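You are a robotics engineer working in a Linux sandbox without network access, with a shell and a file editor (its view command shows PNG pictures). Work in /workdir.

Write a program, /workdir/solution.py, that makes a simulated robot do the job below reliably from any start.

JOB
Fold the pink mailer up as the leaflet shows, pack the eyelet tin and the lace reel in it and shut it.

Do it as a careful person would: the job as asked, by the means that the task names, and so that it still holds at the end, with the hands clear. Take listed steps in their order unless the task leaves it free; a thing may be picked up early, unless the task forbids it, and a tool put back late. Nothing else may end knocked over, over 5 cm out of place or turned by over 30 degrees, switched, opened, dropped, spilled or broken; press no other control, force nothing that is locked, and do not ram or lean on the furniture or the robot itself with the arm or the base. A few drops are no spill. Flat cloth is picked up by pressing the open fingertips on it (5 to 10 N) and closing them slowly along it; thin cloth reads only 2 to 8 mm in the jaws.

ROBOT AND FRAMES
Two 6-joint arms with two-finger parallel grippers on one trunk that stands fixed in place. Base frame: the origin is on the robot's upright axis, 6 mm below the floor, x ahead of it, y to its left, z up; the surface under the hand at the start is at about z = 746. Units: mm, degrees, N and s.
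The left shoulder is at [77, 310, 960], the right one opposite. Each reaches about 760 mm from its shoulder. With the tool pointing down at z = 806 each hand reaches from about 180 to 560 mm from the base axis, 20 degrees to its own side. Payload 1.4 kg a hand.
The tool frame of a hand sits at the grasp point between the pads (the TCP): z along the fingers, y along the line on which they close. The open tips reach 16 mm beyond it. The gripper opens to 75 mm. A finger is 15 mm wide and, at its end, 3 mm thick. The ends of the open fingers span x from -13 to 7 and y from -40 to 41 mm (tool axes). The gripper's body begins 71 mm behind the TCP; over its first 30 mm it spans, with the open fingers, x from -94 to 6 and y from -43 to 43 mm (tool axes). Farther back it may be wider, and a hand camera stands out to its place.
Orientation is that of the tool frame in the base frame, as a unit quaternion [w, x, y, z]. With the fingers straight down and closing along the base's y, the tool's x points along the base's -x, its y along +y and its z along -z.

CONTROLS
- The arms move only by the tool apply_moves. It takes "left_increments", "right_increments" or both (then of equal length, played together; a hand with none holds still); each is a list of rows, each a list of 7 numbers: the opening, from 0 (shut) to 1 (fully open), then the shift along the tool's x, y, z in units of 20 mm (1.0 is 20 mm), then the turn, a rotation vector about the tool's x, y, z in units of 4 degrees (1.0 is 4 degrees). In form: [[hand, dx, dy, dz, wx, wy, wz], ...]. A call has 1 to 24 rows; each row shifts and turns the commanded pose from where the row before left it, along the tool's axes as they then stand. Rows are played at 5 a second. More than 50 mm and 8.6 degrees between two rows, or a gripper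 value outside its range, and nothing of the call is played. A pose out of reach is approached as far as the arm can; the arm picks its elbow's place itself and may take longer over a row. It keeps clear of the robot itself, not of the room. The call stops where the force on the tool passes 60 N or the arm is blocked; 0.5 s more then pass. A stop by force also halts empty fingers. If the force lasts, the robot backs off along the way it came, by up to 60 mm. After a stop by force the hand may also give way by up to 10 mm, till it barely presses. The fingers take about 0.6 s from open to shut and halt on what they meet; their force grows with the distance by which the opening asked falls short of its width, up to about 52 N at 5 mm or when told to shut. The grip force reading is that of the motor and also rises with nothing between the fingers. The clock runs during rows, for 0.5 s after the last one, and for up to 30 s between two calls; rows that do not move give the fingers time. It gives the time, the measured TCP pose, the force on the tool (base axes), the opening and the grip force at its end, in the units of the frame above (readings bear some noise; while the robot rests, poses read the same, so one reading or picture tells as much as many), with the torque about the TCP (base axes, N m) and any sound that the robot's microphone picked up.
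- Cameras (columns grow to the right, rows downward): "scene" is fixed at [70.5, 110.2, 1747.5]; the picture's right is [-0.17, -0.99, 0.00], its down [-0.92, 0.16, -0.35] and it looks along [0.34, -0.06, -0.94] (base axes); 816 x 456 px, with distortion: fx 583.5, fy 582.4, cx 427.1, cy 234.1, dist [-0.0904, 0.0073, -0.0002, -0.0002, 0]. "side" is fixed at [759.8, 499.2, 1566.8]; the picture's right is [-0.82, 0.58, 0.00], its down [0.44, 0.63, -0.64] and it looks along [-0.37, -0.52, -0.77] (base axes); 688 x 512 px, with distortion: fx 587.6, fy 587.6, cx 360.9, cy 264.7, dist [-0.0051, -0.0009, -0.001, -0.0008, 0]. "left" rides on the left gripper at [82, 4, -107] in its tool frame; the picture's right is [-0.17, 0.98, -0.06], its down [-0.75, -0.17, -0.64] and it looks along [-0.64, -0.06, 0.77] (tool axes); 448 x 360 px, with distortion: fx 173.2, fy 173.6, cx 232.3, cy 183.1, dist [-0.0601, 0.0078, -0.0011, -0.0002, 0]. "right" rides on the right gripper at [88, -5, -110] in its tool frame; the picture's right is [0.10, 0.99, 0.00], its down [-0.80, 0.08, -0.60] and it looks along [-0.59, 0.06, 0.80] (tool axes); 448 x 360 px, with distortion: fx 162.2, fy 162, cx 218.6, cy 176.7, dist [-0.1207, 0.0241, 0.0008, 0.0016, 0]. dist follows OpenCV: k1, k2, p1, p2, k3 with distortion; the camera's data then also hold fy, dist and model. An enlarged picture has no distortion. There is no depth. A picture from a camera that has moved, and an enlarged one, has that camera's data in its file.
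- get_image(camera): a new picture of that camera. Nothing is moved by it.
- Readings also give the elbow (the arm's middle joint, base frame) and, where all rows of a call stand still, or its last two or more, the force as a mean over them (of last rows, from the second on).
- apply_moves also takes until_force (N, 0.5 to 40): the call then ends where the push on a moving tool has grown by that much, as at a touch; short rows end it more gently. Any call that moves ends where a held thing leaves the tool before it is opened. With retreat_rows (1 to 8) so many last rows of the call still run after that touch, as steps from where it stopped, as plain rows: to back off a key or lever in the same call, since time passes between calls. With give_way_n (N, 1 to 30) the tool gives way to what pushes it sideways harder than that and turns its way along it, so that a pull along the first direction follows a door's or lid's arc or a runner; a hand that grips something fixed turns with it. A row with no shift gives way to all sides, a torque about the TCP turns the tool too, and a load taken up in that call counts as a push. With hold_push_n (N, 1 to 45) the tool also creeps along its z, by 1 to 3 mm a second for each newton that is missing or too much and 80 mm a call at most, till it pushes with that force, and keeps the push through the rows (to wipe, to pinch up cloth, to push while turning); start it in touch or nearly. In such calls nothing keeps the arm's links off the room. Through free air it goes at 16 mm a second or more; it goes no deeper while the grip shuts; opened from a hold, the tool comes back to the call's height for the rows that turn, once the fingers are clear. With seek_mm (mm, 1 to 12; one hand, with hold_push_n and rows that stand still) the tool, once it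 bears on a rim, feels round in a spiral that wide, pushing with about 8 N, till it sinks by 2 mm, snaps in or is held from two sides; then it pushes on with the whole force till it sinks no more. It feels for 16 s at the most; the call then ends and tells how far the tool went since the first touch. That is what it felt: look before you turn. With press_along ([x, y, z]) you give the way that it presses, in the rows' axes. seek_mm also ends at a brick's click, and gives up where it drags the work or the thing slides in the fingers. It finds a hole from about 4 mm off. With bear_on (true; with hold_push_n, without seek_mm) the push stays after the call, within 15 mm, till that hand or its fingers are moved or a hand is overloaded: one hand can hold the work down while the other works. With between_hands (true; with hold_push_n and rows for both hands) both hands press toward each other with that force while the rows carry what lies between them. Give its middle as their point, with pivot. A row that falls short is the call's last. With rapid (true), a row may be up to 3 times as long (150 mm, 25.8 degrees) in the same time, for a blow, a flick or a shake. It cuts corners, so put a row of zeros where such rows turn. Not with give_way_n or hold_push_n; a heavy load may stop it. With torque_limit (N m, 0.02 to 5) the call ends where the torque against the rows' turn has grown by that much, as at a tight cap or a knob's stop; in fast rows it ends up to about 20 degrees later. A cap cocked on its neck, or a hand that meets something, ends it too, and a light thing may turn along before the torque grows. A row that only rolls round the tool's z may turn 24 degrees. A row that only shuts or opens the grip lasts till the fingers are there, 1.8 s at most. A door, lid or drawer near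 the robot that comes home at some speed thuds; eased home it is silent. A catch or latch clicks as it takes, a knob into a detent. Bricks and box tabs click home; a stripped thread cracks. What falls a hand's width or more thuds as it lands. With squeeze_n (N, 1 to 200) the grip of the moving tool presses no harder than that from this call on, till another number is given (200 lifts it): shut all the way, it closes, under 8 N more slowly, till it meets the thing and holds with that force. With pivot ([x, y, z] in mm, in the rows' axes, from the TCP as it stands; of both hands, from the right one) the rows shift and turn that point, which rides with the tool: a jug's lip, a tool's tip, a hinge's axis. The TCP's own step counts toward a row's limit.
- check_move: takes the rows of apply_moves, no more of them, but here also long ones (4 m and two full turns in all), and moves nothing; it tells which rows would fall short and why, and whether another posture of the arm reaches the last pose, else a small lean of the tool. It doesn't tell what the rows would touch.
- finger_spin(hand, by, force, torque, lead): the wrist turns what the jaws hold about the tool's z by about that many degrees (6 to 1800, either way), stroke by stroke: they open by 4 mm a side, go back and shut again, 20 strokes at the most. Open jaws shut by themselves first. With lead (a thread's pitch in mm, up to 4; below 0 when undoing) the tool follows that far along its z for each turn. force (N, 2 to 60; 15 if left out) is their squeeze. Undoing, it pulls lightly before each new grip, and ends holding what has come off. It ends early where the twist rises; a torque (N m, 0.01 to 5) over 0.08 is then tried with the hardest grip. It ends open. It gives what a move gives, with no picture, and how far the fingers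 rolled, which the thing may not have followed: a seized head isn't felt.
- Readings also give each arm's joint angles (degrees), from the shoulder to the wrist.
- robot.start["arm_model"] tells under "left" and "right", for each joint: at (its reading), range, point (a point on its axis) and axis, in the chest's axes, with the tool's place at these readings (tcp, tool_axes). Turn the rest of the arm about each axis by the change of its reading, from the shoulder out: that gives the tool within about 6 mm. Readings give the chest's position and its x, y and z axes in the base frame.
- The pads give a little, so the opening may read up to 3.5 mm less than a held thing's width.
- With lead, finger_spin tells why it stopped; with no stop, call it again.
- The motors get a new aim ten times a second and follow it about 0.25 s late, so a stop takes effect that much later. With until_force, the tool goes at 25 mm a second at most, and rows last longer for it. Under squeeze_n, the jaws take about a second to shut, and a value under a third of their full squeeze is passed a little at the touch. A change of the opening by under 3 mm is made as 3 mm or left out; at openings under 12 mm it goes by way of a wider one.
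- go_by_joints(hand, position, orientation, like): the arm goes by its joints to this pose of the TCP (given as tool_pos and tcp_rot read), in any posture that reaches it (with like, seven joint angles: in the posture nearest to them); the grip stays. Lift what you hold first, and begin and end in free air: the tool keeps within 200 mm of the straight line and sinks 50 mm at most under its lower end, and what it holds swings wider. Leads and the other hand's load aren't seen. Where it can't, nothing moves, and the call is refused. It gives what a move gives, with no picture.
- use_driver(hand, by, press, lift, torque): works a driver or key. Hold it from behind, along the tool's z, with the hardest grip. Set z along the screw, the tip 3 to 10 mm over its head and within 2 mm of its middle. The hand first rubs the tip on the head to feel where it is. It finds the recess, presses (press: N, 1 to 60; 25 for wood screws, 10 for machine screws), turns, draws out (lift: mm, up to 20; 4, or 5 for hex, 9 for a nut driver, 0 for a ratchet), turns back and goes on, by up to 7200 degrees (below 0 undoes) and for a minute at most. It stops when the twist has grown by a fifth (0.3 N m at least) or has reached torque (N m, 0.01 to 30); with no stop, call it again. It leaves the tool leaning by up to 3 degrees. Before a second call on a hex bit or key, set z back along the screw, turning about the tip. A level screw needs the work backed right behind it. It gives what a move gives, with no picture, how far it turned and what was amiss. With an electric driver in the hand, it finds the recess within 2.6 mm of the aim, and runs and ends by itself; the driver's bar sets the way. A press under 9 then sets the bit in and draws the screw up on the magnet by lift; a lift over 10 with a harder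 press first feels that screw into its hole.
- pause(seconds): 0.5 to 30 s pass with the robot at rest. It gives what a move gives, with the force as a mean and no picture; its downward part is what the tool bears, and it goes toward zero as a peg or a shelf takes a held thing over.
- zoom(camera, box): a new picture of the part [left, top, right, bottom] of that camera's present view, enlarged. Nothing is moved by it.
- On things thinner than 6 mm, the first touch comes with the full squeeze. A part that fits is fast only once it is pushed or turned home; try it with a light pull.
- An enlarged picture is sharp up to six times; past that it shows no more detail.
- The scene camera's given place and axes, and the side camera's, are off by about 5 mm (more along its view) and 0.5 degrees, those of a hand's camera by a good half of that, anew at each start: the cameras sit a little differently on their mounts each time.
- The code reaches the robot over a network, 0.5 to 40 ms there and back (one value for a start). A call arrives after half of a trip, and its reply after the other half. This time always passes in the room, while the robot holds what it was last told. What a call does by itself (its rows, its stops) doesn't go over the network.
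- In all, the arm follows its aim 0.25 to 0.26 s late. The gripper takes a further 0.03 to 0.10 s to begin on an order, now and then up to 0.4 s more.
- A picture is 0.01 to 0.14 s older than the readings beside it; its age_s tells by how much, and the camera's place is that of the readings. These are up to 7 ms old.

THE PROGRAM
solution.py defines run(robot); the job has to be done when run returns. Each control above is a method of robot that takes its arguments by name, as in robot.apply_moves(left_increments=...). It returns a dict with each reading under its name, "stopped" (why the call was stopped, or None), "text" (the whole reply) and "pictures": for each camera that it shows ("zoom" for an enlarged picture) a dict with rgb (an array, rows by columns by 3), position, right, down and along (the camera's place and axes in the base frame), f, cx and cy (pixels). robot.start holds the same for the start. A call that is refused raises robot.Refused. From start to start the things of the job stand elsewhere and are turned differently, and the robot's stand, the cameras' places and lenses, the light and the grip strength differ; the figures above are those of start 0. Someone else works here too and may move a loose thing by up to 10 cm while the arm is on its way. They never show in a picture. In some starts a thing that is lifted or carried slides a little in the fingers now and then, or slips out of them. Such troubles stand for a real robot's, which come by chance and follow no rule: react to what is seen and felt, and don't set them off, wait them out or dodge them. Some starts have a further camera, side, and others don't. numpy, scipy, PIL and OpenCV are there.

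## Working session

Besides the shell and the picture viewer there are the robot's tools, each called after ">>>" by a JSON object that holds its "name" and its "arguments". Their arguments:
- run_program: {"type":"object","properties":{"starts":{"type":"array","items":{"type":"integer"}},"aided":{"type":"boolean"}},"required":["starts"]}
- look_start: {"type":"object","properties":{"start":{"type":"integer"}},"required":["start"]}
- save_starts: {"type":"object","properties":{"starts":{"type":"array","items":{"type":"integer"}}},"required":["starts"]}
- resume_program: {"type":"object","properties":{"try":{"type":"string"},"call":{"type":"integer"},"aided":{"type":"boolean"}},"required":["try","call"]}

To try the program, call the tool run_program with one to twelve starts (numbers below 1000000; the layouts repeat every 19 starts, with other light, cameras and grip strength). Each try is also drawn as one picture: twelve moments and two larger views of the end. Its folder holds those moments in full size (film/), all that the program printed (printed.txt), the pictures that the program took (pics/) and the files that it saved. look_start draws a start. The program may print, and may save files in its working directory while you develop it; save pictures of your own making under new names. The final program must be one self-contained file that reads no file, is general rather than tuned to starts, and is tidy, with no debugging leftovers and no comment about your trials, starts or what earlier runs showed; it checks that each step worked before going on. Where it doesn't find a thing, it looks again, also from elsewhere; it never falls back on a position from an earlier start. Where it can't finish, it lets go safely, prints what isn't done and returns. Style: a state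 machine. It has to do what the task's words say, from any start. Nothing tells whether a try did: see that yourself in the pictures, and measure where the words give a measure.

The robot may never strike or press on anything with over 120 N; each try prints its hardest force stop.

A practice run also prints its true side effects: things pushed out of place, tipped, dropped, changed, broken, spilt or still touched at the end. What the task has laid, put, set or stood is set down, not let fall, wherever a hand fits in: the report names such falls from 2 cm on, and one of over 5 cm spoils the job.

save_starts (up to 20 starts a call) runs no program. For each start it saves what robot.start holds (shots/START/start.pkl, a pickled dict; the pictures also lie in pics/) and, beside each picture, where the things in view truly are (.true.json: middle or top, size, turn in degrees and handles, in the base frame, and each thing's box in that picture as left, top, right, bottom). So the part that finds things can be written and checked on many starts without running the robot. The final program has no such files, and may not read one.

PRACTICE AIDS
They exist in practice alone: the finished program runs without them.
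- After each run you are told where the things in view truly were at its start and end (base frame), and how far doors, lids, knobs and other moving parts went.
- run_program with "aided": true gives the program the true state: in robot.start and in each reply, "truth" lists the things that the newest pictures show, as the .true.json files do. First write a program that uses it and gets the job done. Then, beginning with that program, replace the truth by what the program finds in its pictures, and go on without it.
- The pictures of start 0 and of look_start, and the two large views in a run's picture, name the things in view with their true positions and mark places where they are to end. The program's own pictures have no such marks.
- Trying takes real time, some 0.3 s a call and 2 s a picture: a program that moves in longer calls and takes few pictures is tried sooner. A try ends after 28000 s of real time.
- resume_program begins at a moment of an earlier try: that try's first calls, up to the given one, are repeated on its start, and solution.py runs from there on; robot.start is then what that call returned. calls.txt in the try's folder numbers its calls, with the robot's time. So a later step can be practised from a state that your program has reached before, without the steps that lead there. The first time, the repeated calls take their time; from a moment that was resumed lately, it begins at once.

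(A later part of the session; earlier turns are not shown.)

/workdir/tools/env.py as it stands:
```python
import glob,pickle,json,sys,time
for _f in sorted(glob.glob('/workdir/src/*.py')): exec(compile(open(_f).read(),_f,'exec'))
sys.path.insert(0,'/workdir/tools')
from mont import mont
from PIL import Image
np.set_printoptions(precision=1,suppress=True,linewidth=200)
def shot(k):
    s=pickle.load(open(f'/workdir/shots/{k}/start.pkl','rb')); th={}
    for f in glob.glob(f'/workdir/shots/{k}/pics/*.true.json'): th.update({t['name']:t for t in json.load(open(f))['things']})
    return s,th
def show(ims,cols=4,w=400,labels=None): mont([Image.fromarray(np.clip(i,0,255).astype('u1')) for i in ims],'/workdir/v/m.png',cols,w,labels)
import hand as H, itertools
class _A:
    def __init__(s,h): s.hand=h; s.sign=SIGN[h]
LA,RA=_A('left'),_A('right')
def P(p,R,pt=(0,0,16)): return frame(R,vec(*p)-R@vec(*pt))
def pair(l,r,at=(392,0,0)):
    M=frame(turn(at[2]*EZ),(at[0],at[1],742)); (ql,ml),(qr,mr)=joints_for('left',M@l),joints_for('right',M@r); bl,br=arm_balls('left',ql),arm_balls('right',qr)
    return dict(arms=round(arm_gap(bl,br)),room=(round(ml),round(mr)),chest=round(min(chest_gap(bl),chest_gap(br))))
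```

```bash
cd /workdir && cat src/b_card.py src/c_tfit.py src/c_utable.py src/g_job.py
```

```text
# ---------------------------------------------------------------- the mailer

# The mailer's frame: the origin in the middle of its base, x toward the lid, y to the left.
CARD = 3.0


def both_sides(half):
    return half + [(x, -y) for x, y in reversed(half)]


def mailer_panels():
    """For each panel its parent, a point of its crease, the way it runs from there, and its flat outline."""
    notch = [(-110.5 + 11 * np.sin(a), 11 * np.cos(a)) for a in np.radians([0, 35, 70])]
    panels = {
        'base': (None, (49, 0), (-1, 0), both_sides([(-49, 78.2), (49, 78.2)])),
        'front': ('base', (-49, 0), (-1, 0), both_sides([(-49, 75), (-110.5, 75)] + notch)),
        'back': ('base', (49, 0), (1, 0), both_sides([(49, 75), (110, 75)])),
        'lid': ('back', (110, 0), (1, 0), both_sides([(110, 67), (205.5, 67)])),
        'flap': ('lid', (205.5, 0), (1, 0),
                 both_sides([(205.5, 62.5), (240, 62.5), (247.8, 61), (254.5, 56.5), (259, 49.8), (260.5, 42)])),
    }
    for side, s in SIGN.items():
        ear = [(52.5, 75), (52.5, 116), (56, 120), (92.5, 120), (107.5, 94.5), (108, 75)]
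        wing = [(112, 67), (113.5, 76), (121, 92), (134, 106), (153, 119.5), (181.5, 119.5), (198.5, 67)]
        for name, parent, crease, outline in [
            ('front ear', 'front', 75, [(-x, y) for x, y in ear]),
            ('back ear', 'back', 75, ear),
            ('wing', 'lid', 67, wing),
            ('outer', 'base', 78.2, [(-50.5, 78.2), (-50.5, 139.2), (50.5, 139.2), (50.5, 78.2)]),
            ('top', side + ' outer', 139.2, [(-46.5, 139.2), (-46.2, 146.2), (46.2, 146.2), (46.5, 139.2)]),
            ('inner', side + ' top', 146.2, [(-46.2, 146.2), (-43.5, 205.5), (43.5, 205.5), (46.2, 146.2)]),
        ]:
            panels[f'{side} {name}'] = (parent, (0, s * crease), (0, s), [(x, s * y) for x, y in outline])
    return {name: (parent, vec(*point, 0), vec(*way, 0), np.array([vec(x, y, 0) for x, y in outline]))
            for name, (parent, point, way, outline) in panels.items()}


PANELS = mailer_panels()


def panel_poses(angles):
    """The motion of each panel from the flat blank at these crease angles."""
    poses = {None: np.eye(4)}
    for name, (parent, point, way, _) in PANELS.items():
        angle = angles.get(name, 0)
        poses[name] = poses[parent] @ about(point, angle * vec(way[1], -way[0], 0)) if angle else poses[parent]
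    return poses


def rim_of(outline, step=3):
    """Points along an outline and their outward normals."""
    points, normals = [], []
    following = np.roll(outline, -1, 0)
    sense = np.sign(np.cross(outline, following)[:, 2].sum())
    for a, b in zip(outline, following):
        for distance in np.arange(2, np.linalg.norm(b - a) - 1.9, step):
            points.append(a + distance * unit(b - a))
            normals.append(sense * np.cross(unit(b - a), EZ))
    return np.array(points), np.array(normals)


SLABS = [np.vstack([outline + CARD / 2 * EZ, outline - CARD / 2 * EZ]) for *_, outline in PANELS.values()]


# ---------------------------------------------------------------- seeing how the mailer is folded

CUT_POINTS, CUT_NORMALS, CUT_PANELS = blank_rim(1.2)
SLAB_CORNERS = np.vstack(SLABS)
SLAB_PANELS = np.repeat(range(len(SLABS)), [len(slab) for slab in SLABS])
SLAB_ENDS = np.cumsum([len(slab) for slab in SLABS])[:-1]


def placed_panels(pose, angles):
    poses = panel_poses(angles)
    return pose @ np.array([poses[name] for name in PANELS])


def on_panels(poses, points):
    return np.einsum('nij,nj->ni', poses[:, :3, :3], points) + poses[:, :3, 3]


def hidden(points, eye, poses):
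    """Which points have a panel between them and the eye."""
    eyes = np.einsum('pi,pij->pj', eye - poses[:, :3, 3], poses[:, :3, :3])[:, None]
    rays = (points - eye) @ poses[:, :3, :3]
    share = -eyes[..., 2] / (rays[..., 2] + 1e-9)
    panels = sample(BLANK_PANELS, np.round(BLANK_PLAN.cells(eyes + share[..., None] * rays)))
    return ((panels == np.arange(1, len(poses) + 1)[:, None]) & (share > 0) & (share < 0.996)).any(0)


class Evidence:
    """What a view tells of the mailer: where it shows pink card and, from above, the card's fluted cut edges."""

    def __init__(self, view, middle, from_above):
        self.view, self.edges = view, None
        red, green, _ = cv2.split(view.rgb)
        chroma = view.pink / (red + green + 30)
        around = Plan(middle[:2] - 260, middle[:2] + 260, 8).pixels(view, middle[2])
        around = around[view.holds(around)]
        self.card = np.clip((chroma - np.percentile(sample(chroma, around), 35) - 0.06) / 0.04, -1, 1)
        self.card = np.maximum(self.card, -np.clip(4 * green / np.median(sample(green, around)) - 1.2, 0.1, 1))
        self.worth = (1 if from_above else 0.4) * (np.linalg.norm(view.pose[:3, 3] - middle) / view.focal[0]) ** 2
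        if from_above:
            self.edges = np.clip(np.sqrt(abs(cv2.cornerMinEigenVal(np.log(green + 25), 5))) / 0.1 - 0.25, -1, 1)

    def outline(self, poses):
        mask = np.zeros(self.card.shape, 'u1')
        pixels = np.clip(self.view.pixels(on_panels(poses[SLAB_PANELS], SLAB_CORNERS)), -2e3, 2e3)
        for corners in np.split(np.round(16 * pixels).astype('i4'), SLAB_ENDS):
            cv2.fillConvexPoly(mask, cv2.convexHull(corners), 1, shift=4)
        return mask

    def score(self, poses):
        """How well the view bears these poses of the panels out, in square millimetres of card."""
        mask = self.outline(poses)
        score = self.worth * cv2.mean(self.card, mask)[0] * cv2.countNonZero(mask)
        if self.edges is not None:
            eye, points = self.view.pose[:3, 3], on_panels(poses[CUT_PANELS], CUT_POINTS)
            facing = ((on_panels(poses[CUT_PANELS], CUT_POINTS + CUT_NORMALS) - points) * unit(eye - points)).sum(1)
            points, facing = points[facing > 0], facing[facing > 0]
            pixels = self.view.pixels(points)
            seen = self.view.holds(pixels) & ~hidden(points, eye, poses)
            pixels, facing = pixels[seen], facing[seen]
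            crowd = np.maximum(1 - cdist(pixels, pixels) / 6, 0).sum(1)
            score += 50 * sample(self.edges, pixels) @ (facing / crowd) if seen.any() else 0
        return score


def climb(score, start, spread, rounds):
    """Seeks the highest score near a start: tries points round it, and draws their spread after the best ones."""
    chance, best = np.random.default_rng(0), (score(start), start)
    mean, shape = start, np.diag(spread ** 2)
    for _ in range(rounds):
        steps = chance.multivariate_normal(0 * start, shape, 10)
        tried = sorted(((score(x), x) for x in mean + np.vstack([steps, -steps])), key=lambda pair: -pair[0])
        steps = np.array([x for _, x in tried[:5]]) - mean
        mean, shape = mean + steps.mean(0), 0.72 * shape + 0.04 * steps.T @ steps
        best = max(best, tried[0], key=lambda pair: pair[0])
    return best[1]


def fit_mailer(evidence, pose, angles, moved):
    """The mailer's pose and crease angles that match the views best. The moved creases may be at any angle."""
    names = list(PANELS)
    before = vec(0, 0, 0, *(angles[name] for name in names))
    middle = on_panels(placed_panels(pose, angles)[SLAB_PANELS], SLAB_CORNERS).mean(0)
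    cost = vec(0, 0, 0, *(0.3 if name in moved else 6 for name in names))

    def shape(x):
        return frame(origin=(*x[:2], 0)) @ about(middle, x[2] * EZ) @ pose, dict(zip(names, x[3:]))

    def score(x):
        poses = placed_panels(*shape(x))
        overbent = abs(x[3:] - np.clip(x[3:], -16, 150)).sum()
        return sum(view.score(poses) for view in evidence) - cost @ np.minimum(abs(x - before), 40) - 500 * overbent

    def scan(x, axes, *ranges):
        steps = [np.eye(len(x))[axes].T @ step for step in itertools.product(*ranges)]
        return max([x] + [x + step for step in steps], key=score)

    def refine(x, axes, spread, rounds):
        basis = np.eye(len(x))[axes]
        spreads = spread * np.r_[1, 1, 0.7, [1.5] * (len(axes) - 3)]
        return x + climb(lambda step: score(x + step @ basis), 0 * spreads, spreads, rounds) @ basis

    x, (base, back, *free) = before, [3 + names.index(name) for name in ('base', 'back', *moved)]
    for step in (64, 32, 32, 16, 16, 8, 4):
        x = scan(x, [base], vec(0, x[back]) - x[base])
        x = scan(x, [0, 1, 2], (-step, 0, step), (-step, 0, step), (-step / 2, 0, step / 2))
    for spread in (4, 2):
        for axis in free:
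            x = scan(x, [axis], np.arange(-12, 150, 4) - x[axis])
        for pair in itertools.combinations(free, 2) if spread > 2 else ():
            x = scan(x, list(pair), *(np.arange(0, 121, 12) - x[axis] for axis in pair))
        x = scan(x, [base], vec(0, x[back]) - x[base])
        x = refine(x, sorted({0, 1, 2, back, *free, *[base] * int(x[base] > 5)}), spread, 12)
        for axis in range(4, len(x)):
            x = scan(x, [axis], spread * vec(-7, -5, -3, -2, -1, 1, 2, 3, 5, 7))
    return shape(refine(x, [0, 1, 2] + free, 0.7, 6))


# ---------------------------------------------------------------- the table and the things on it

TABLE_PLAN = Plan((140, -560), (800, 560), 2)
CLUTTER_HEIGHT = 20
THING_HEIGHT = 17.5
Thing = namedtuple('Thing', 'match place yaw scale')


def slopes(image):
    """The slope of an image on a plan, along x and along y."""
    return np.stack([cv2.Sobel(image, -1, 0, 1), cv2.Sobel(image, -1, 1, 0)], -1) / 8


def distance_from(mask):
    """For each cell of the table's plan how far it is from a mask; below 0 within it."""
    outside, inside = (cv2.distanceTransform(part.astype('u1'), cv2.DIST_L2, 5) for part in (mask == 0, mask > 0))
    return np.clip(outside - inside, -300, 300) * TABLE_PLAN.step


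class Table:
    """Where the table top is bare, where other things stand on it, and where it ends."""

    def __init__(self, view, blank):
        self.height = blank[2, 3] - CARD / 2
        pixels = TABLE_PLAN.pixels(view, self.height)
        self.seen = view.holds(pixels)
        shades = np.log(sample(view.rgb, pixels) + 20)
        edges = np.linalg.norm(slopes(shades), axis=-1).max(-1) > 0.042
        edges = cv2.morphologyEx(edges.astype('u1'), cv2.MORPH_OPEN, np.ones((2, 2)))
        card = cv2.dilate(TABLE_PLAN.mask([apply(blank, outline) for *_, outline in PANELS.values()]), disc(4))
        smooth = cv2.morphologyEx((self.seen & (edges + card == 0)).astype('u1'), cv2.MORPH_OPEN, disc(4))
        parts = cv2.connectedComponents(smooth)[1]
        beside = (cv2.dilate(card, disc(10)) & smooth) > 0
        tint = shades - np.median(shades[beside], 0)
        bare = np.isin(parts, parts[beside & (np.ptp(tint, axis=-1) < 0.05) & (abs(tint[..., 1]) < 0.3)])
        under_base = np.round(TABLE_PLAN.cells(apply(blank, PANELS['base'][3]))).astype('i4')
        hull = cv2.convexHull(np.vstack([cv2.findNonZero(bare.astype('u1')).reshape(-1, 2), under_base]))
        top = cv2.fillConvexPoly(np.zeros_like(card), hull, 1)
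        self.from_edge = distance_from(top == 0)
        near_side = np.maximum.accumulate(top, 0) == 0
        clutter = self.seen & ~bare & ~near_side & (card == 0)
        self.clutter = cv2.morphologyEx(clutter.astype('u1'), cv2.MORPH_OPEN, disc(3))
        self.from_clutter = distance_from(self.clutter)

    def free(self, place):
        """Notes that what stands at a place is a thing of the job, not clutter."""
        self.clutter[np.linalg.norm(TABLE_PLAN.xy - place[:2], axis=-1) < 48] = 0
        self.clutter = cv2.morphologyEx(self.clutter, cv2.MORPH_OPEN, disc(3))
        self.from_clutter = distance_from(self.clutter)

    def look_up(self, distances, points):
        return sample(distances, np.clip(TABLE_PLAN.cells(points), 0, vec(*distances.shape[::-1]) - 1))

    def gaps(self, points):
        """How far points are from the clutter, which is taken to be the higher the wider it is."""
        beside = self.look_up(self.from_clutter, points)
        return beside + np.maximum(points[:, 2] - self.height - CLUTTER_HEIGHT, 0)

    def inset(self, points):
        return self.look_up(self.from_edge, points)


def oval(half_length, half_width):
    angles = np.radians(np.arange(0, 360, 9))
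    round_one = np.column_stack([np.cos(angles), np.sin(angles), 0 * angles])
    return round_one * (half_length, half_width, 0), unit(round_one * (half_width, half_length, 0))


# Outlines on a thing's top: points, outward normals, and whether it gets brighter (1), darker (-1) or either outward.
MARKINGS = {
    'lace reel': [(*oval(11.3, 11.3), 1), (*oval(25.8, 25.8), -1)],
    'eyelet tin': [(*oval(27.5, 18), -1), (*rim_of(vec((30, 21, 0), (-30, 21, 0), (-30, -21, 0), (30, -21, 0))), 0)],
}


def edge_ways(normals):
    """An edge's direction with its sense, and without it."""
    x, y = normals[..., 0], normals[..., 1]
    return np.stack([x, y, x * x - y * y, 2 * x * y], -1)


def marking(name, yaw, scale):
    """Points on a thing's outlines, and weights on the edge ways that are expected there."""
    rotation = turn(yaw * EZ).T
    weights = [edge_ways(normals @ rotation) * (sense, sense, 1 - abs(sense), 1 - abs(sense)) / (2 * len(normals))
               for _, normals, sense in MARKINGS[name]]
    return scale * np.vstack([points for points, *_ in MARKINGS[name]]) @ rotation, np.vstack(weights)


def find_thing(view, table, name, middle=vec(470, 0), reach=560):
    """The best match for a thing within reach of a place. One that stands free counts for more."""
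    plan = Plan(np.maximum(middle[:2] - reach, (120, -600)), np.minimum(middle[:2] + reach, (820, 600)), 2)
    top = table.height + THING_HEIGHT
    slope = slopes(np.log(sample(view.rgb[..., 1], plan.pixels(view, top)) + 20))
    steep = np.linalg.norm(slope, axis=-1, keepdims=True)
    ways = (edge_ways(unit(slope)) * steep / (steep + 0.02)).astype('f4')
    ring = cv2.circle(np.zeros((65, 65), 'f4'), (32, 32), 28, 1, 6)
    crowded = cv2.filter2D(sample(table.clutter, TABLE_PLAN.cells(plan.xy)).astype('f4'), -1, 0.3 * ring / ring.sum())
    found = []
    for yaw in range(0, 180, 12) if 'tin' in name else [0]:
        points, weights = marking(name, yaw, 1)
        template = np.zeros((41, 41, 4), 'f4')
        np.add.at(template, tuple(np.round(points[:, :2] / 2).astype(int).T + 20), weights)
        _, match, _, (column, row) = cv2.minMaxLoc(cv2.matchTemplate(ways, template, cv2.TM_CCORR) - crowded[20:-20, 20:-20])
        found.append((match, *plan.xy[row + 20, column + 20], yaw, 1))

    def score(x):
        points, weights = marking(name, x[2], np.clip(x[3], 0.88, 1.12))
        return (sample(ways, plan.cells(points[:, :2] + x[:2])) * weights).sum() - sample(crowded, plan.cells([x]))[0]

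    x = climb(score, vec(*max(found)[1:]), vec(1, 1, 3, 0.04), 10)
    return Thing(score(x), vec(*x[:2], table.height), x[2], np.clip(x[3], 0.88, 1.12))


# ---------------------------------------------------------------- what the job knows

BLANK_BOX = np.array([(x, y, 0) for x in (-135, 285) for y in (-230, 230)], float)
BLANK_DOTS = np.argwhere(BLANK_PANELS[::24, ::24]) * 24
DOT_PANELS = np.r_[CUT_PANELS[::3], BLANK_PANELS[tuple(BLANK_DOTS.T)] - 1]
DOT_POINTS = np.vstack([CUT_POINTS[::3], BLANK_PLAN.xy[tuple(BLANK_DOTS.T)] @ np.eye(2, 3)])
GOOD_MATCH = 0.65


class Job:
    """The robot, and what it knows of the mailer, the table and the things to pack."""

    def __init__(self, robot):
        self.robot, self.body = robot, Body(robot)
        self.left, self.right = self.body.left, self.body.right
        self.scene_fix = np.eye(4)
        self.overview = self.mailer = self.table = self.calibrated_at = None
        self.angles = dict.fromkeys(PANELS, 0.0)
        self.things = dict.fromkeys(MARKINGS)
        self.packed, self.moved_aside, self.pressed = {}, set(), set()

    def other(self, arm):
        return self.body.arms[OTHER[arm.hand]]

    def set_mailer(self, pose):
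        self.mailer = self.left.work = self.right.work = pose

    def card(self):
        """Points all over the mailer as it stands."""
        return on_panels(placed_panels(self.mailer, self.angles)[DOT_PANELS], DOT_POINTS)

    def loose_things(self):
        return {name: thing for name, thing in self.things.items() if thing and name not in self.packed}

    def scene(self, points=None):
        """A new view of the scene camera, enlarged round the points if some are given."""
        if points is None:
            picture = self.robot.get_image(camera='scene')['pictures']['scene']
        else:
            picture = self.robot.zoom(camera='scene', box=self.overview.box_round(points))['pictures']['zoom']
        return View(picture, self.scene_fix @ camera_pose(picture))

    def hand_view(self, arm):
        return View(self.robot.get_image(camera=arm.hand)['pictures'][arm.hand], arm.pose() @ arm.mount)

    def stand_back(self, *arms):
        """Queues the way to where a hand is clear of the mailer and its camera watches it."""
        x, y, z = self.mailer[:3, 3]
        for arm in arms:
            arm.work = frame(origin=(np.clip(x, 300, 400), np.clip(y, -80, 80), z))
            arm.to((30, 230 * arm.sign, 130), across(arm, 0, 50), TIP, pace=40, swing=8)
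            arm.work = self.mailer

    def see_mailer(self, moved):
        """The mailer's pose and crease angles by new views, and those views."""
        views = [self.scene(apply(self.mailer, np.vstack([BLANK_BOX, (50, 0, 230)]))),
                 self.hand_view(self.left), self.hand_view(self.right)]
        evidence = [Evidence(view, self.mailer[:3, 3], view is views[0]) for view in views]
        return *fit_mailer(evidence, self.mailer, self.angles, moved), views

    def glance(self, crease):
        """Looks where the mailer has got to while a hand holds it by this panel."""
        pose, angles, _ = self.see_mailer([crease])
        if np.linalg.norm(pose[:3, 3] - self.mailer[:3, 3]) < 20:
            self.set_mailer(pose)
            self.angles[crease] = angles[crease]

    def look(self, moved=()):
        """Takes the hands clear and looks at the mailer and the things."""
        self.stand_back(self.left, self.right)
        self.body.play()
        pose, self.angles, views = self.see_mailer(moved)
        self.set_mailer(pose)
        for name, thing in self.loose_things().items():
            if not any(self.spot(name, view, thing.place, 170) for view in views):
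                self.spot(name, self.scene())

    def spot(self, name, view, *near):
        """Looks for a thing in a view, and notes where it is. Tells whether it was found."""
        thing = find_thing(view, self.table, name, *near)
        self.things[name] = thing if thing.match > GOOD_MATCH else None
        x, y, _ = apply(inverse(self.mailer), thing.place)
        if self.things[name] and abs(x) < 35 and abs(y) < 55 and min(self.angles[hand + ' outer'] for hand in HANDS) > 80:
            self.packed[name] = y
        return bool(self.things[name])


def sight_blank(job, rough):
    """The flat blank's pose as the scene camera sees it."""
    view = job.scene(apply(rough, BLANK_BOX))
    told, view.pose = view.pose, inverse(rough) @ view.pose
    if not sight_flat_blank(view, (16, 8, 5, 3, 2)):
        raise Trouble('the flat mailer is not where it was seen')
    return told @ inverse(view.pose)


def calibrate(job, rough):
    """Calibrates the scene camera and both arms on the flat blank."""
    park(job.body, job.left, job.right)
    seen = sight_blank(job, rough)
    blank = frame(turn(turn_of(seen[:3, :3]) * EZ), (*seen[:2, 3], (rough if job.table else seen)[2, 3]))
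    fix = blank @ inverse(seen)
    job.scene_fix, job.overview.pose = fix @ job.scene_fix, fix @ job.overview.pose
    for arm in (job.left, job.right):
        model = calibrate_arm(job.body, arm, blank)
        if abs(apply(sight_blank(job, blank), BLANK_BOX) - apply(blank, BLANK_BOX))[:, :2].max() > 3:
            raise Trouble('the flat mailer was moved')
        arm.errors, arm.stand, arm.mount = model
        job.body.forget_moves()
    job.calibrated_at = blank[:3, 3]
    return blank


def survey(job):
    """Finds the flat blank, calibrates on it, and maps the table."""
    park(job.body, job.left, job.right)
    job.overview = job.scene()
    rough, score = find_flat_blank(job.overview, vec(400, 0), TABLE_HEIGHT)
    if score < 12:
        raise Trouble('the flat mailer is not in sight')
    blank = calibrate(job, rough)
    job.overview = job.scene()
    job.table = Table(job.overview, blank)
    job.set_mailer(blank)
    for name in job.things:
        if job.spot(name, job.overview):
            job.table.free(job.things[name].place)


def seek_things(job):
    """Looks for missing things with the arms out of the way, then enlarged, then from the hands."""
    def views():
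        park(job.body, job.left, job.right)
        yield job.scene()
        for x, y in itertools.product((330, 580), (0, 280, -280)):
            if job.overview.holds(job.overview.pixels((x, y, job.table.height))):
                yield job.scene(vec(x, y, job.table.height) + 180 * vec((1, 1, 0), (1, -1, 0), (-1, 1, 0), (-1, -1, 0)))
        for arm in (job.left, job.right):
            for x, y in ((300, 400), (430, 380), (430, 230)):
                arm.to((x, y * arm.sign, job.table.height + 130), DOWN, TIP, 74, pace=40)
                job.body.play()
                yield job.hand_view(arm)

    for view in views():
        if all([job.things[name] or job.spot(name, view) for name in job.things]):
            return
```

```bash
cd /workdir && cat dbg/dbg.py mk.sh tools/ev.py tools/sum.py t.sh tools/ed.py; cat src/e_cal.py | head -30
```

```text
# ======== debugging wrapper ========
import pickle, time, traceback, sys
np.set_printoptions(precision=1,suppress=True,linewidth=200)
_print=print
def print(*a,**k):
    with open('log.txt','a') as f: _print(*a,file=f,**k)
TRUE={'pink mailer '+k.replace('wing','lid wing').replace('outer','outer wall').replace('inner','inner wall').replace('top','wall top').replace('flap','tuck flap')+(' wall' if k in('front','back') else ''):k for k in PANELS}
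def short(a,lim=1.5): return ' '.join(('%s=%.1f' if k in CFG.get('exact',()) else '%s=%.0f')%(''.join(w[0] for w in k.split()) if ' ' in k else k,a[k]) for k in PANELS if k in a and abs(a[k])>lim)
class Count:
    def __init__(s,robot): s.robot=robot; s.start=robot.start; s.n=0; s.Refused=robot.Refused; s.T={}; s.new={}; s.t=0; s.W=None; s.note(robot.start); s.trace=(); s.side=None
    def note(s,r):
        s.t=r.get('t',s.t)
        for t in r.get('truth',[]):
            if 'now' in t or 'now' not in s.T.get(t['name'],{}): s.T[t['name']]=s.new[t['name']]=t
        ex=[l for l in r.get('text','').split('\n') if l and not l.startswith(('t:','left_','right_','chest')) and 'joints allow' not in l]
        if ex and s.n and 'pictures' not in r or ex and not r.get('pictures'): print('  TEXT',s.n,[e[:150] for e in ex])
    def __getattr__(s,k):
        f=getattr(s.robot,k)
        def g(**kw): s.n+=1; r=f(**kw); s.note(r); return r
        return g
    def angles(s,new=False): return {k:t['now'] for n,t in (s.new if new else s.T).items() if (k:=TRUE.get(n)) and 'now' in t}
    def pose(s,name='pink mailer'):
        m=s.T[name]; return (np.eye(4) if s.W is None else s.W)@frame(turn(EZ*(m['yaw']+90*(name=='pink mailer'))),m['centre'])
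def side_zoom(job,half=150,p=(20,0,50)):
    R=job.robot; box=apply(job.mailer,vec(*p)+half*np.array([(1,0,0),(-1,0,0),(0,1,0),(0,-1,0),(0,0,1),(0,0,-1)]))
    if R.side is None: job.scene(box)
    else: R.zoom(camera='side',box=R.side.box_round(box))
def peek(job,cams=('left','right'),tag=''):
    R=job.robot
    if cams: R.new={}
    for c in cams:
        if c=='side': side_zoom(job,*CFG.get('zoom',()))
        else: R.get_image(camera=c)
    if 'pink mailer' in R.T:
        d=inverse(job.mailer)@R.pose(); print('     ==',tag,R.n,d[:3,3].round(),'%.0f'%turn_of(d[:3,:3])[2],R.T['pink mailer']['tilt'] or '',short(R.angles(True)))
_play=Body.play
def play(s,**o):
    f=traceback.extract_stack()[-2]; k=CFG.get('fine',{}).get(f.name)
    while k and max(len(a.queue) for a in s.arms.values())>k:
        keep={h:(a.queue[k:],a.goal,a.force) for h,a in s.arms.items()}
        for a in s.arms.values(): a.queue=a.queue[:k]
        _play(s,**o); o={}; print('  fine',*['%s %s w%.0f'%(h[0],a.place().round(),a.width) for h,a in s.arms.items()],end=''); peek(JOB,['side'])
        for h,a in s.arms.items(): a.queue=keep[h][0]
    mv=[a for a in s.arms.values() if a.queue]; _play(s,**o)
    if s.robot.trace and mv:
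        f=traceback.extract_stack()[-2]
        if f.name=='look': return
        fm=lambda v,k='%.0f':','.join(k%x for x in v)
        print(f.name[:8],*['%s %s off %s F %s w%.0f |'%(a.hand[0],fm(a.place()+a.lag()),fm(-a.lag()),fm(a.force@a.work[:3,:3],'%.1f'),a.width) for a in mv],end='')
        peek(JOB,[mv[0].hand if c=='own' else OTHER[mv[0].hand] if c=='other' else c for c in s.robot.trace])
Body.play=play
_vinit=View.__init__
def vinit(s,picture,pose): _vinit(s,picture,pose); s.picture=picture
View.__init__=vinit
def pack_view(v): return dict(v.picture,rgb=cv2.imencode('.png',v.picture['rgb'])[1],pose=v.pose)
def slim(v): return v and dict(v.picture,rgb=v.picture['rgb'].shape,pose=v.pose)
def fat(d): return d and View(dict(d,rgb=np.zeros(d['rgb'],'u1')),d['pose'])
_see=Job.see_mailer
def see(job,moved):
    R=job.robot; R.new={}
    if R.T or CFG.get('sides'): side_zoom(job,130)
    pose,ang,views=_see(job,moved); aided='pink mailer' in R.T
    pickle.dump(dict(views=[pack_view(v) for v in views],moved=moved,angles=dict(job.angles),mailer=job.mailer,true=R.angles(True) if aided else ang,pose=R.pose() if aided else pose,T=R.T,W=R.W,things={k:t and tuple(t) for k,t in job.things.items()}),open('look_%03d.pkl'%R.n,'wb'))
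    txt='  see %d (%.0f,%.0f,%.0f) %s'%(R.n,*pose[:2,3],turn_of(pose[:3,:3])[2],short({k:a for k,a in ang.items() if k in moved or abs(a-job.angles[k])>6},-1))
    if aided:
        d=inverse(pose)@R.pose(); bad={k:a for k,a in R.angles(True).items() if abs(a-ang[k])>6 and k.split()[-1] not in('top','inner')}
        if bad: txt+=' TRUE '+short(bad,-1)
        if np.hypot(*d[:2,3])>2.6 or abs(d[1,0])>.03 or R.T['pink mailer']['tilt']: txt+=' POSE %s %.0f tilt %s'%(d[:3,3].round(),turn_of(d[:3,:3])[2],R.T['pink mailer']['tilt'])
    print(txt); return pose,ang,views
Job.see_mailer=see
_find=find_thing
def tell(R,name,t): print('  thing',R.n,name[-4:],*(['%.2f'%t.match,t.place[:2].round(),'%.0f'%t.yaw,*(['err',e.round()] if name in R.T and np.hypot(*(e:=(t.place-R.pose(name)[:3,3])[:2]))>3 else [])] if t else ['LOST']))
def find_thing(view,table,name,*near):
    t=_find(view,table,name,*near)
    if near and near[1]<100: tell(JOB.robot,name,t)
    return t
_look=Job.look
def look(job,*a):
    _look(job,*a); R=job.robot; old=R.__dict__.get('things',{})
    for name,t in job.things.items():
        if name not in old or bool(t)!=bool(old[name]) or t and np.linalg.norm(t.place-old[name].place)>5: tell(R,name,t)
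    R.things=dict(job.things)
Job.look=look
_choose=choose
def choose(options,cost,margin):
    t=time.process_time(); o,m=_choose(options,cost,margin); f=traceback.extract_stack()[-2].name
    if any(g.name=='preparations' for g in traceback.extract_stack()) and f!='best_spot': return o,m
    print('  choose',f,'(%.0f,%.0f,%.0f)'%(*o[:2,3],turn_of(o[:3,:3])[2]) if f=='best_spot' else '%s h%.0f l%.0f w%.0f a%.0f'%o if isinstance(o,Grasp) else '%s h%.0f l%.0f w%.0f a%.0f'%o[0]+' to %s %.0f'%(o[1][:2],o[3]) if f=='set_aside' else getattr(o,'hand',o),'m=%.0f %.0fs'%(m,time.process_time()-t)); return o,m
def mark(job,name):
    R=job.robot; T=job.table
    d=dict(job={k:v for k,v in job.__dict__.items() if k not in('robot','body','left','right','overview','table','things')},things={k:t and tuple(t) for k,t in job.things.items()},table=T and (T.height,*(cv2.imencode('.png',m.astype('u1'))[1] for m in (T.clutter,T.from_edge<0))),overview=slim(job.overview),side=slim(R.side),arms={h:a.__dict__ for h,a in job.body.arms.items()},R=dict(n=R.n,T=R.T,W=R.W),name=name)
    pickle.dump(d,open('mark_%03d.pkl'%R.n,'wb')); print('MARK',R.n,name,'t=%.0f'%R.t)
def restore(d,R):
    job=Job.__new__(Job); job.pressed={h for h in HANDS if d['job']['angles'][h+' outer']>80}; job.__dict__.update(d['job']); job.robot=R; R.__dict__.update(d['R']); job.overview=fat(d['overview']); R.side=fat(d['side'])
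    job.things={k:t and Thing(*t) for k,t in d['things'].items()}; T=job.table=Table.__new__(Table); T.height=d['table'][0]; T.clutter,off=(cv2.imdecode(m,0) for m in d['table'][1:]); T.from_clutter,T.from_edge=distance_from(T.clutter),distance_from(off)
    b=job.body=Body.__new__(Body); b.robot=R; b.news=''; b.arms={h:Arm.__new__(Arm) for h in HANDS}
    for h in HANDS: b.arms[h].__dict__.update(d['arms'][h])
    job.left,job.right=b.left,b.right=b.arms.values(); return job
class Stop(BaseException): pass
def hit(name,keys): return any(k in name for k in keys)
_perform=perform
def perform(job,name,*a):
    R=job.robot; mark(job,name)
    if hit(name,CFG.get('stop',())): raise Stop
    R.trace=CFG.get('cams',('own',)) if hit(name,CFG.get('trace',())) else ()
    _perform(job,name,*a)
    if hit(name,CFG.get('once',())): mark(job,'end'); raise Stop
_let_go=let_go
def let_go(job):
    print('TROUBLE',job.left.width,job.right.width,[(f.name,f.line[:70]) for f in traceback.extract_tb(sys.exc_info()[2])[1:] if f.name not in('to','add','by','play','<lambda>')]); _let_go(job)
_set=Job.set_mailer
def set_mailer(job,pose):
    R=job.robot; first=job.mailer is None; _set(job,pose)
    if first and 'pink mailer' in R.T: R.W=None; R.W=job.mailer@inverse(R.pose()); print('W',R.W[:3,3],pose[:3,3],'%.0f'%turn_of(pose[:3,:3])[2])
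Job.set_mailer=set_mailer
def run(robot):
    global JOB
    R=Count(robot)
    if RESUME:
        job=restore(min(map(pickle.loads,RESUME),key=lambda d:sum(abs(d['arms'][h]['read']-reading(robot.start,h)).sum() for h in HANDS)),R)
    else:
        job=Job(R); p=robot.start['pictures'].get('side'); R.side=p and View(p,camera_pose(p))
    JOB=job; job.angles.update(CFG.get('angles',{}))
    try: work(job); mark(job,'end'); _print('left:',states_left(job)[:1],short(R.angles()))
    except Stop: pass
_fit=fit_arm
def fit_arm(*a):
    m=_fit(*a); print('fit',a[0].hand,m[1],m[0][0][0]); return m
# usage: mk.sh "<cfg dict>" [mark.pkl] [extra.py]
cd /workdir; python3 - "$1" "$2" > /tmp/res.py <<'PY'
import sys
print('\nCFG=dict(%s)'%sys.argv[1]); print('RESUME=',[open(f if 'pkl' in f else 'runs/%s_start%s/mark_%03d.pkl'%(*f.split(':')[:2],int(f.split(':')[2])),'rb').read() for f in sys.argv[2].split()])
PY
cat src/*.py /tmp/res.py dbg/dbg.py $3 > solution.py; [ "$N" = 0 ] || python3 tools/mock2.py 2>&1 | grep -v '\^\^' | tail -${N:-25}; date
exec(open('/workdir/tools/looks.py').read())
import multiprocessing as mp, os
cv2.setNumThreads(1)
def evid(d): 
    m=d['mailer'][:3,3]; return [Evidence(d['V'][0],m,True)]+[Evidence(v,m,False) for v in d['V'][1:]]
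def spoil(d,f):
    if os.environ.get('SPOIL'):
        r=np.random.default_rng(int(f[-7:-4])); a=r.uniform(0,360); d['mailer']=frame(origin=(100*cos(a),100*sin(a),0))@d['mailer']@frame(turn(r.uniform(-30,30)*EZ))
def one(f):
    d=load(f); t=time.time(); spoil(d,f); E=evid(d); pose,ang=fit_mailer(E,d['mailer'],d['angles'],d['moved']); e=inverse(d['pose'])@pose; p=inverse(d['pose'])@d['mailer']
    for h in HANDS:
        for a in (ang,d['true']):
            if h+' top' in d['true'] and h+' inner' in d['true']: a[h+' inner']+=a[h+' top']; a[h+' top']=0
    if np.hypot(*e[:2,3])<2 and abs(e[1,0])<.02 and all(abs(ang[k]-a)<5 for k,a in d['true'].items()): return
    return '%s prior %s err %s %.1f | %s | %.1fs'%(f[5:-4].replace('start','').replace('look_',''),p[:2,3].round(),e[:2,3],turn_of(e[:3,:3])[2],' '.join('%s%s %.0f/%.0f'%('*'*(k in d['moved']),''.join(w[0] for w in k.split()) if ' ' in k else k,ang[k],a) for k,a in d['true'].items() if abs(ang[k]-a)>3.5),time.time()-t)
def draw(d,pose,ang):
    ims=[]
    for E in evid(d):
        im=E.view.rgb.clip(0,255).astype('u1').copy(); im=cv2.resize(im,None,fx=2,fy=2); P=placed_panels(pose,ang); pts=[]
        for T,(*_,o) in zip(P,PANELS.values()): px=E.view.pixels(apply(T,o))*2+.5; pts.append(px); cv2.polylines(im,[np.round(px*16).astype('i4')],True,(0,255,0),1,cv2.LINE_AA,4)
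        c=np.vstack(pts); lo=np.maximum(c.min(0)-40,0).astype(int); hi=(c.max(0)+40).astype(int); ev=np.dstack([E.card*127+128,E.card*127+128 if E.edges is None else E.edges*200+55,E.card*127+128]); ev=cv2.resize(ev,None,fx=2,fy=2)
        ims+=[im[lo[1]:hi[1],lo[0]:hi[0]],ev[lo[1]:hi[1],lo[0]:hi[0]]]
    return ims[::2]+ims[1::2]
if __name__=='__main__':
    if sys.argv[1]=='show':
        d=load(sys.argv[2]); pose,ang=fit_mailer(evid(d),d['mailer'],d['angles'],d['moved']); print(short(ang)); print(short(d['true'])); show(draw(d,pose,ang),3,450)
    else:
        for l in mp.Pool(2).imap(one,sys.argv[1:]):
            if l: print(l)
"""compact summary. args: run-prefix [from] [to]"""
import sys,re,glob
lo,hi=(int(a) for a in (sys.argv[2:]+['0','9999'][len(sys.argv)-2:]))
for d in sorted(glob.glob('/workdir/runs/%s%s/'%(sys.argv[1],'' if 'start' in sys.argv[1] else '*'))):
    print('##',d.split('/')[-2],open(d+'printed.txt').read().strip()[-260:]); out=[]
    for blk in open(d+'log.txt').read().split('MARK ')[1:]:
        L=blk.split('\n'); n=int(L[0].split()[0])
        if not lo<=n<=hi: continue
        t=re.sub(r' t=\d+','',L[0])
        for l in L[1:]:
            if l.startswith('TROUBLE'): t+=' in '+'>'.join(re.findall(r"\('(\w+)',",l)[1:])
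            elif l.startswith('  see'):
                l=re.sub(r'see \d+','=>',l)
                if 'TRUE' in l:
                    a,b=l.split(' TRUE'); b=re.sub(r' [lr][fb]e=(8[89]|90)\b','',b); l=a+(' TRUE' if '=' in b else '')+b
                t+=re.sub(r'POSE \[ *-?[0-2]\. +-?[0-2]\. +-?\d\.\] -?[01] ','',l)
            elif l.startswith('  thing'): t+=re.sub(r'thing \d+','',l) if 'err' in l or 'LOST' in l or n==0 else ''
            elif l.startswith('  TEXT'): t+=' '+re.sub(r'TEXT \d+','',l)[:70]
            elif l.startswith('  choose'): t+=re.sub(r'choose \w+','|',l)
            elif re.match(r'[a-z ]+: ',l): t+=' !!'+l.split(':',1)[1][:90]
        for a,b in ((r' +',' '),(' the ',' '),(r'\.( |\])',r'\1'),(' m=10',''),(r' \ds\b',''),("'",''),('left','L'),('right','R'),(', ',','),(r'\[ ','['),(' wall',''),(' mailer',''),('look for things','seek'),(' =>',''),('heard: ','')): t=re.sub(a,b,t)
        out.append(t.strip())
    print('; '.join(out))
# usage: t.sh try from to : trace between two marks
cd /workdir; sed -n "/^MARK $2 /,/^MARK $3 /p" runs/$1/log.txt | cut -c1-220 | sed -E 's/[lr][fb]e=(8[7-9]|9[0-2])\b ?//g; s/([lr]o|front|back)=(89|90|91)\b ?//g; s/[lr]t=(79|8[0-7])\b [lr]i=(9[3-9]|100)\b ?//g; s/ +/ /g; s/\.0\b//g; s/\. / /g'
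def sub(f,*pairs):
    s=open(f).read()
    for a,b in zip(pairs[::2],pairs[1::2]):
        assert s.count(a)==1,(f,a,s.count(a)); s=s.replace(a,b)
    open(f,'w').write(s)
def cut(f,a,b,new):
    s=open(f).read(); i=s.index(a); j=s.index(b,i) if b else len(s); open(f,'w').write(s[:i]+new+s[j:])


# ---------------------------------------------------------------- calibration on the flat blank

# Rows: joint offsets, sag, play under weight, play when driven, the arm's stand, the camera's mount.
ERROR_MEANS = np.array([[0] * 6, [0, 0.045, 0.03, 0.3, 0.2, 0], [0] * 6, [-0.15, -0.03, 0, -0.03, -0.04, -0.04],
                        [0] * 6, [0] * 6])
ERROR_SPREADS = np.array([[3] * 6, [0.05, 0.05, 0.05, 0.3, 0.3, 0.3], [0.1, 0.1, 0.1, 0.2, 0.2, 0.2], [0.1] * 6,
                          [0.7, 0.7, 1, 12, 12, 12], [0.3, 0.3, 0.3, 3, 3, 3]])

# Hand postures and fingertip places (x, y to the hand's side, z) from which a hand's camera sights the blank.
SIGHTINGS = [
    (across, 0, 50, (30, 200, 120)), (across, 30, 25, (70, 130, 90)), (across, 45, 0, (50, 70, 100)),
    (across, 20, -15, (0, 40, 70)), (across, 0, 0, (50, 120, 60)), (across, 5, 10, (-10, 170, 70)),
    (along, 45, 0, (0, 110, 70)), (along, 35, 25, (80, 40, 90)), (along, 30, -10, (-20, 10, 60)),
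    (along, 0, 0, (-50, 30, 70)), (along, 10, 35, (40, 70, 100)),
]


def sight_from_afar(view):
    """Finds the flat blank in a view whose direction is off by several degrees."""
    turns = [view.pose @ frame(turn((x, y, z))) for x in range(-12, 13, 3) for y in range(-12, 13, 3) for z in (-4, 0, 4)]
    view.pose = max(turns, key=lambda pose: rim_contrast(view, pose))
    return sight_flat_blank(view, (14, 8, 5, 3, 2))


def fit_arm(arm, blank, mount, sightings):
    """Fits the arm's errors to camera poses that were sighted on the blank. Also gives the misses in millimetres."""
    def model(x):
        x = ERROR_MEANS + x.reshape(6, 6) * ERROR_SPREADS
```

```bash
cd /workdir && sed -n 1,60p src/c_see.py; cat tools/looks.py; ls runs/077_start4/look_*; ls runs/*/look_*.pkl | wc -l; python3 tools/sum.py 077_start4
```

```text
# ---------------------------------------------------------------- pictures

TABLE_HEIGHT = 746


def camera_pose(picture):
    """The camera's pose in the base frame, as the robot tells it."""
    u, _, v = np.linalg.svd(np.column_stack([picture['right'], picture['down'], picture['along']]))
    return frame(u @ v, picture['position'])


def nudge(values):
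    return frame(turn(values[:3]), values[3:])


def sample(image, pixels):
    """The image's values at an array of pixels; 0 outside it."""
    grid = np.clip(pixels, -1e4, 1e4).astype('f4').reshape(len(pixels), -1, 2)
    return cv2.remap(image, grid, None, cv2.INTER_LINEAR).reshape(pixels.shape[:-1] + image.shape[2:])


class View:
    """A picture and the pose of its camera."""

    def __init__(self, picture, pose):
        self.pose = pose
        self.rgb = cv2.GaussianBlur(picture['rgb'].astype('f4'), (0, 0), 0.7)
        self.size = vec(*self.rgb.shape[1::-1])
        self.focal = vec(picture['f'], picture.get('fy', picture['f']))
        self.centre = vec(picture['cx'], picture['cy'])
        self.distortion = picture.get('dist')
        red, green, blue = cv2.split(self.rgb)
        self.pink = red - green + 1.2 * np.minimum(blue - green, 0)

    def pixels(self, points, pose=None):
        """Where points show; those that the lens doesn't take in land far outside the picture."""
        local = apply(inverse(self.pose if pose is None else pose), points)
        flat = local[..., :2] / np.maximum(local[..., 2:], 5)
        if self.distortion is not None:
            k1, k2, p1, p2, k3 = self.distortion
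            x, y = flat[..., 0], flat[..., 1]
            r = np.minimum(x * x + y * y, 2.5)
            gain = np.where(r < 2.5, 1 + k1 * r + k2 * r ** 2 + k3 * r ** 3, 3)
            flat = np.stack([x * gain + 2 * p1 * x * y + p2 * (r + 2 * x * x),
                             y * gain + 2 * p2 * x * y + p1 * (r + 2 * y * y)], -1)
        return self.centre + self.focal * flat

    def holds(self, pixels):
        return ((pixels > 1) & (pixels < self.size - 2)).all(-1)

    def box_round(self, points):
        pixels = self.pixels(points)
        return np.r_[np.maximum(pixels.min(0), 0), np.minimum(pixels.max(0), self.size)].tolist()


class Plan:
    """A grid over a level plane: rows run along x and columns along y."""

exec(open('/workdir/tools/env.py').read())
def load(f):
    d=pickle.load(open(f,'rb')); d['V']=[View(dict(v,rgb=cv2.imdecode(v['rgb'],1)),v['pose']) for v in d['views']]
    TRUE={'pink mailer '+k.replace('wing','lid wing').replace('outer','outer wall').replace('inner','inner wall').replace('top','wall top').replace('flap','tuck flap')+(' wall' if k in('front','back') else ''):k for k in PANELS}
    d['all']={k:t['now'] for n,t in d['T'].items() if (k:=TRUE.get(n)) and 'now' in t}; return d
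def short(a,lim=1.5): return ' '.join('%s=%.0f'%(''.join(w[0] for w in k.split()) if ' ' in k else k,a[k]) for k in PANELS if k in a and abs(a[k])>lim)
runs/077_start4/look_058.pkl
runs/077_start4/look_070.pkl
runs/077_start4/look_079.pkl
runs/077_start4/look_088.pkl
runs/077_start4/look_096.pkl
runs/077_start4/look_113.pkl
runs/077_start4/look_121.pkl
runs/077_start4/look_151.pkl
runs/077_start4/look_163.pkl
runs/077_start4/look_219.pkl
runs/077_start4/look_237.pkl
runs/077_start4/look_250.pkl
runs/077_start4/look_263.pkl
runs/077_start4/look_280.pkl
runs/077_start4/look_296.pkl
runs/077_start4/look_304.pkl
runs/077_start4/look_321.pkl
runs/077_start4/look_329.pkl
runs/077_start4/look_340.pkl
runs/077_start4/look_356.pkl
runs/077_start4/look_364.pkl
runs/077_start4/look_374.pkl
runs/077_start4/look_384.pkl
runs/077_start4/look_394.pkl
runs/077_start4/look_407.pkl
runs/077_start4/look_417.pkl
runs/077_start4/look_440.pkl
runs/077_start4/look_447.pkl
runs/077_start4/look_472.pkl
runs/077_start4/look_496.pkl
runs/077_start4/look_520.pkl
runs/077_start4/look_526.pkl
runs/077_start4/look_550.pkl
runs/077_start4/look_574.pkl
runs/077_start4/look_598.pkl
runs/077_start4/look_604.pkl
554
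## 077_start4 left: ['set the base down'] front=80 back=19 lbe=88 rbe=82
0 find blank (435,-17,9) reel 0.93 [616 -181] 2 tin 0.75 [682 291] 61 err [-3 1]; 59 move lace reel aside | R h12 l30 w50 a0 to [510 -280] 8 (435,-17,9) reel LOST; 72 seek (435,-17,9); 81 seek (435,-17,9); 89 seek (435,-17,9); 98 fold a first ear | ((L,(0,50),0,0),60) m=4 (378,-26,8) lbe=2 rbe=1; 114 seek (378,-26,8); 122 fold a first ear | ((L,(0,50),0,0),0) m=2 (378,-26,8) lbe=104 rbe=-2 | (360,-50,-5); 152 shift | (L,15) (360,-51,-5) lbe=92; 164 calibrate anew (360,-51,-5); 220 fold R back ear (361,-51,-5) rbe=103; 238 raise back (362,-53,-4) back=22 rbe=95; 251 raise back (361,-54,-5) back=38; 264 lift front (374,-49,-3) base=1 front=0 rfe=8; 281 lift front !! R fingers missed card in pinch (382,-52,-2) base=39 front=49 POSE [12 0 34] -1 tilt 42; 297 set base down (380,-51,-2) base=-5 front=7 back=34 flap=8 rfe=20 ro=6; 305 lift front (416,-49,5) base=36 front=50 rfe=4 POSE [11 -0 32] -0 tilt 40; 322 set base down (414,-51,5) base=-6 ro=8 TRUE ro=0 | (390,-30,-5) m=8; 329 shift | (L,15) (391,-31,-5) front=18 lfe=16 rfe=16 TRUE ro=1 | (390,-30,0); 341 lift front !! R fingers missed card in pinch (401,-32,-3) base=40 front=48 back=40 lfe=0 rfe=4 POSE [13 -1 34] 0 tilt 42; 357 set base down (399,-34,-3) base=0 front=90 lfe=-8 TRUE ro=0; 365 fold R front ear !! L fingers missed card in hold_front_wall>pinch (399,-34,-3) rfe=4 TRUE ro=0; 375 fold R front ear !! L fingers missed card in hold_front_wall>pinch (399,-34,-3) front=82 rfe=2 TRUE ro=0; 385 fold R front ear !! L fingers missed card in hold_front_wall>pinch (399,-34,-3) front=56 lfe=-16 rfe=-16 TRUE ro=0; 395 stand front up (400,-34,-3) front=148 TRUE ro=0 | (390,-30,0); 408 fold R front ear !! L fingers missed card in hold_front_wall>pinch (388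,-34,1) rfe=110 TRUE ro=0; 418 fold L front ear (317,-124,35) base=49 front=105 back=82 flap=-4 lfe=99 lbe=50 lo=-12 rbe=59 rw=40 TRUE front=79 back=42 lid=0 lfe=-1 rbe=91 rw=1 POSE [135 32 34] -123 tilt 42; 441 set base down (339,-236,36) base=43 back=64 lw=12 lt=10 rbe=31 rw=82 TRUE front=84 back=34 lw=0 rfe=-1 rbe=91 rw=1 ro=-0 POSE [94 38 15] -121 tilt 18 reel LOST; 448 seek (353,-253,39) front=111 back=54 lbe=18 lw=54 li=-10 rw=124 ri=-16 TRUE front=84 back=34 lw=0 rfe=-1 rbe=91 rw=1 POSE [95 56 15] -124 tilt 18; 472 seek (351,-253,42) lw=76 TRUE front=84 back=34 flap=0 lw=0 rbe=91 rw=1 POSE [98 50 15] -127 tilt 18; 496 seek (349,-254,42) TRUE front=84 back=34 flap=0 lw=0 rbe=91 rw=1 POSE [102 48 15] -127 tilt 18; 520 set base down (356,-257,41) base=42 back=48 flap=10 rw=150 TRUE back=19 flap=0 lw=1 rbe=82 rw=1 ro=1 POSE [95 53 4] -124 tilt 4; 526 seek (358,-255,40) TRUE back=19 flap=0 lw=1 rbe=82 rw=1 ro=1 POSE [92 53 4] -123 tilt 4; 550 seek (356,-257,41) TRUE back=19 flap=0 lw=1 rbe=82 rw=1 ro=1 POSE [95 52 4] -124 tilt 4; 574 seek (355,-256,40) TRUE back=19 flap=0 lw=1 rbe=82 rw=1 ro=1 POSE [95 52 4] -123 tilt 4; 598 set base down (355,-255,41) base=43 TRUE back=19 flap=0 lw=1 rbe=82 rw=1 ro=1 POSE [93 48 3] -123 tilt 3; 604 end
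```

```bash
cd /workdir && python3 tools/ev.py show runs/077_start4/look_280.pkl
```

```text
back=41 flap=2 lfe=6 lbe=94 lw=2 rfe=8 rbe=93 rt=-4 ri=4
lbe=89 rbe=89
```

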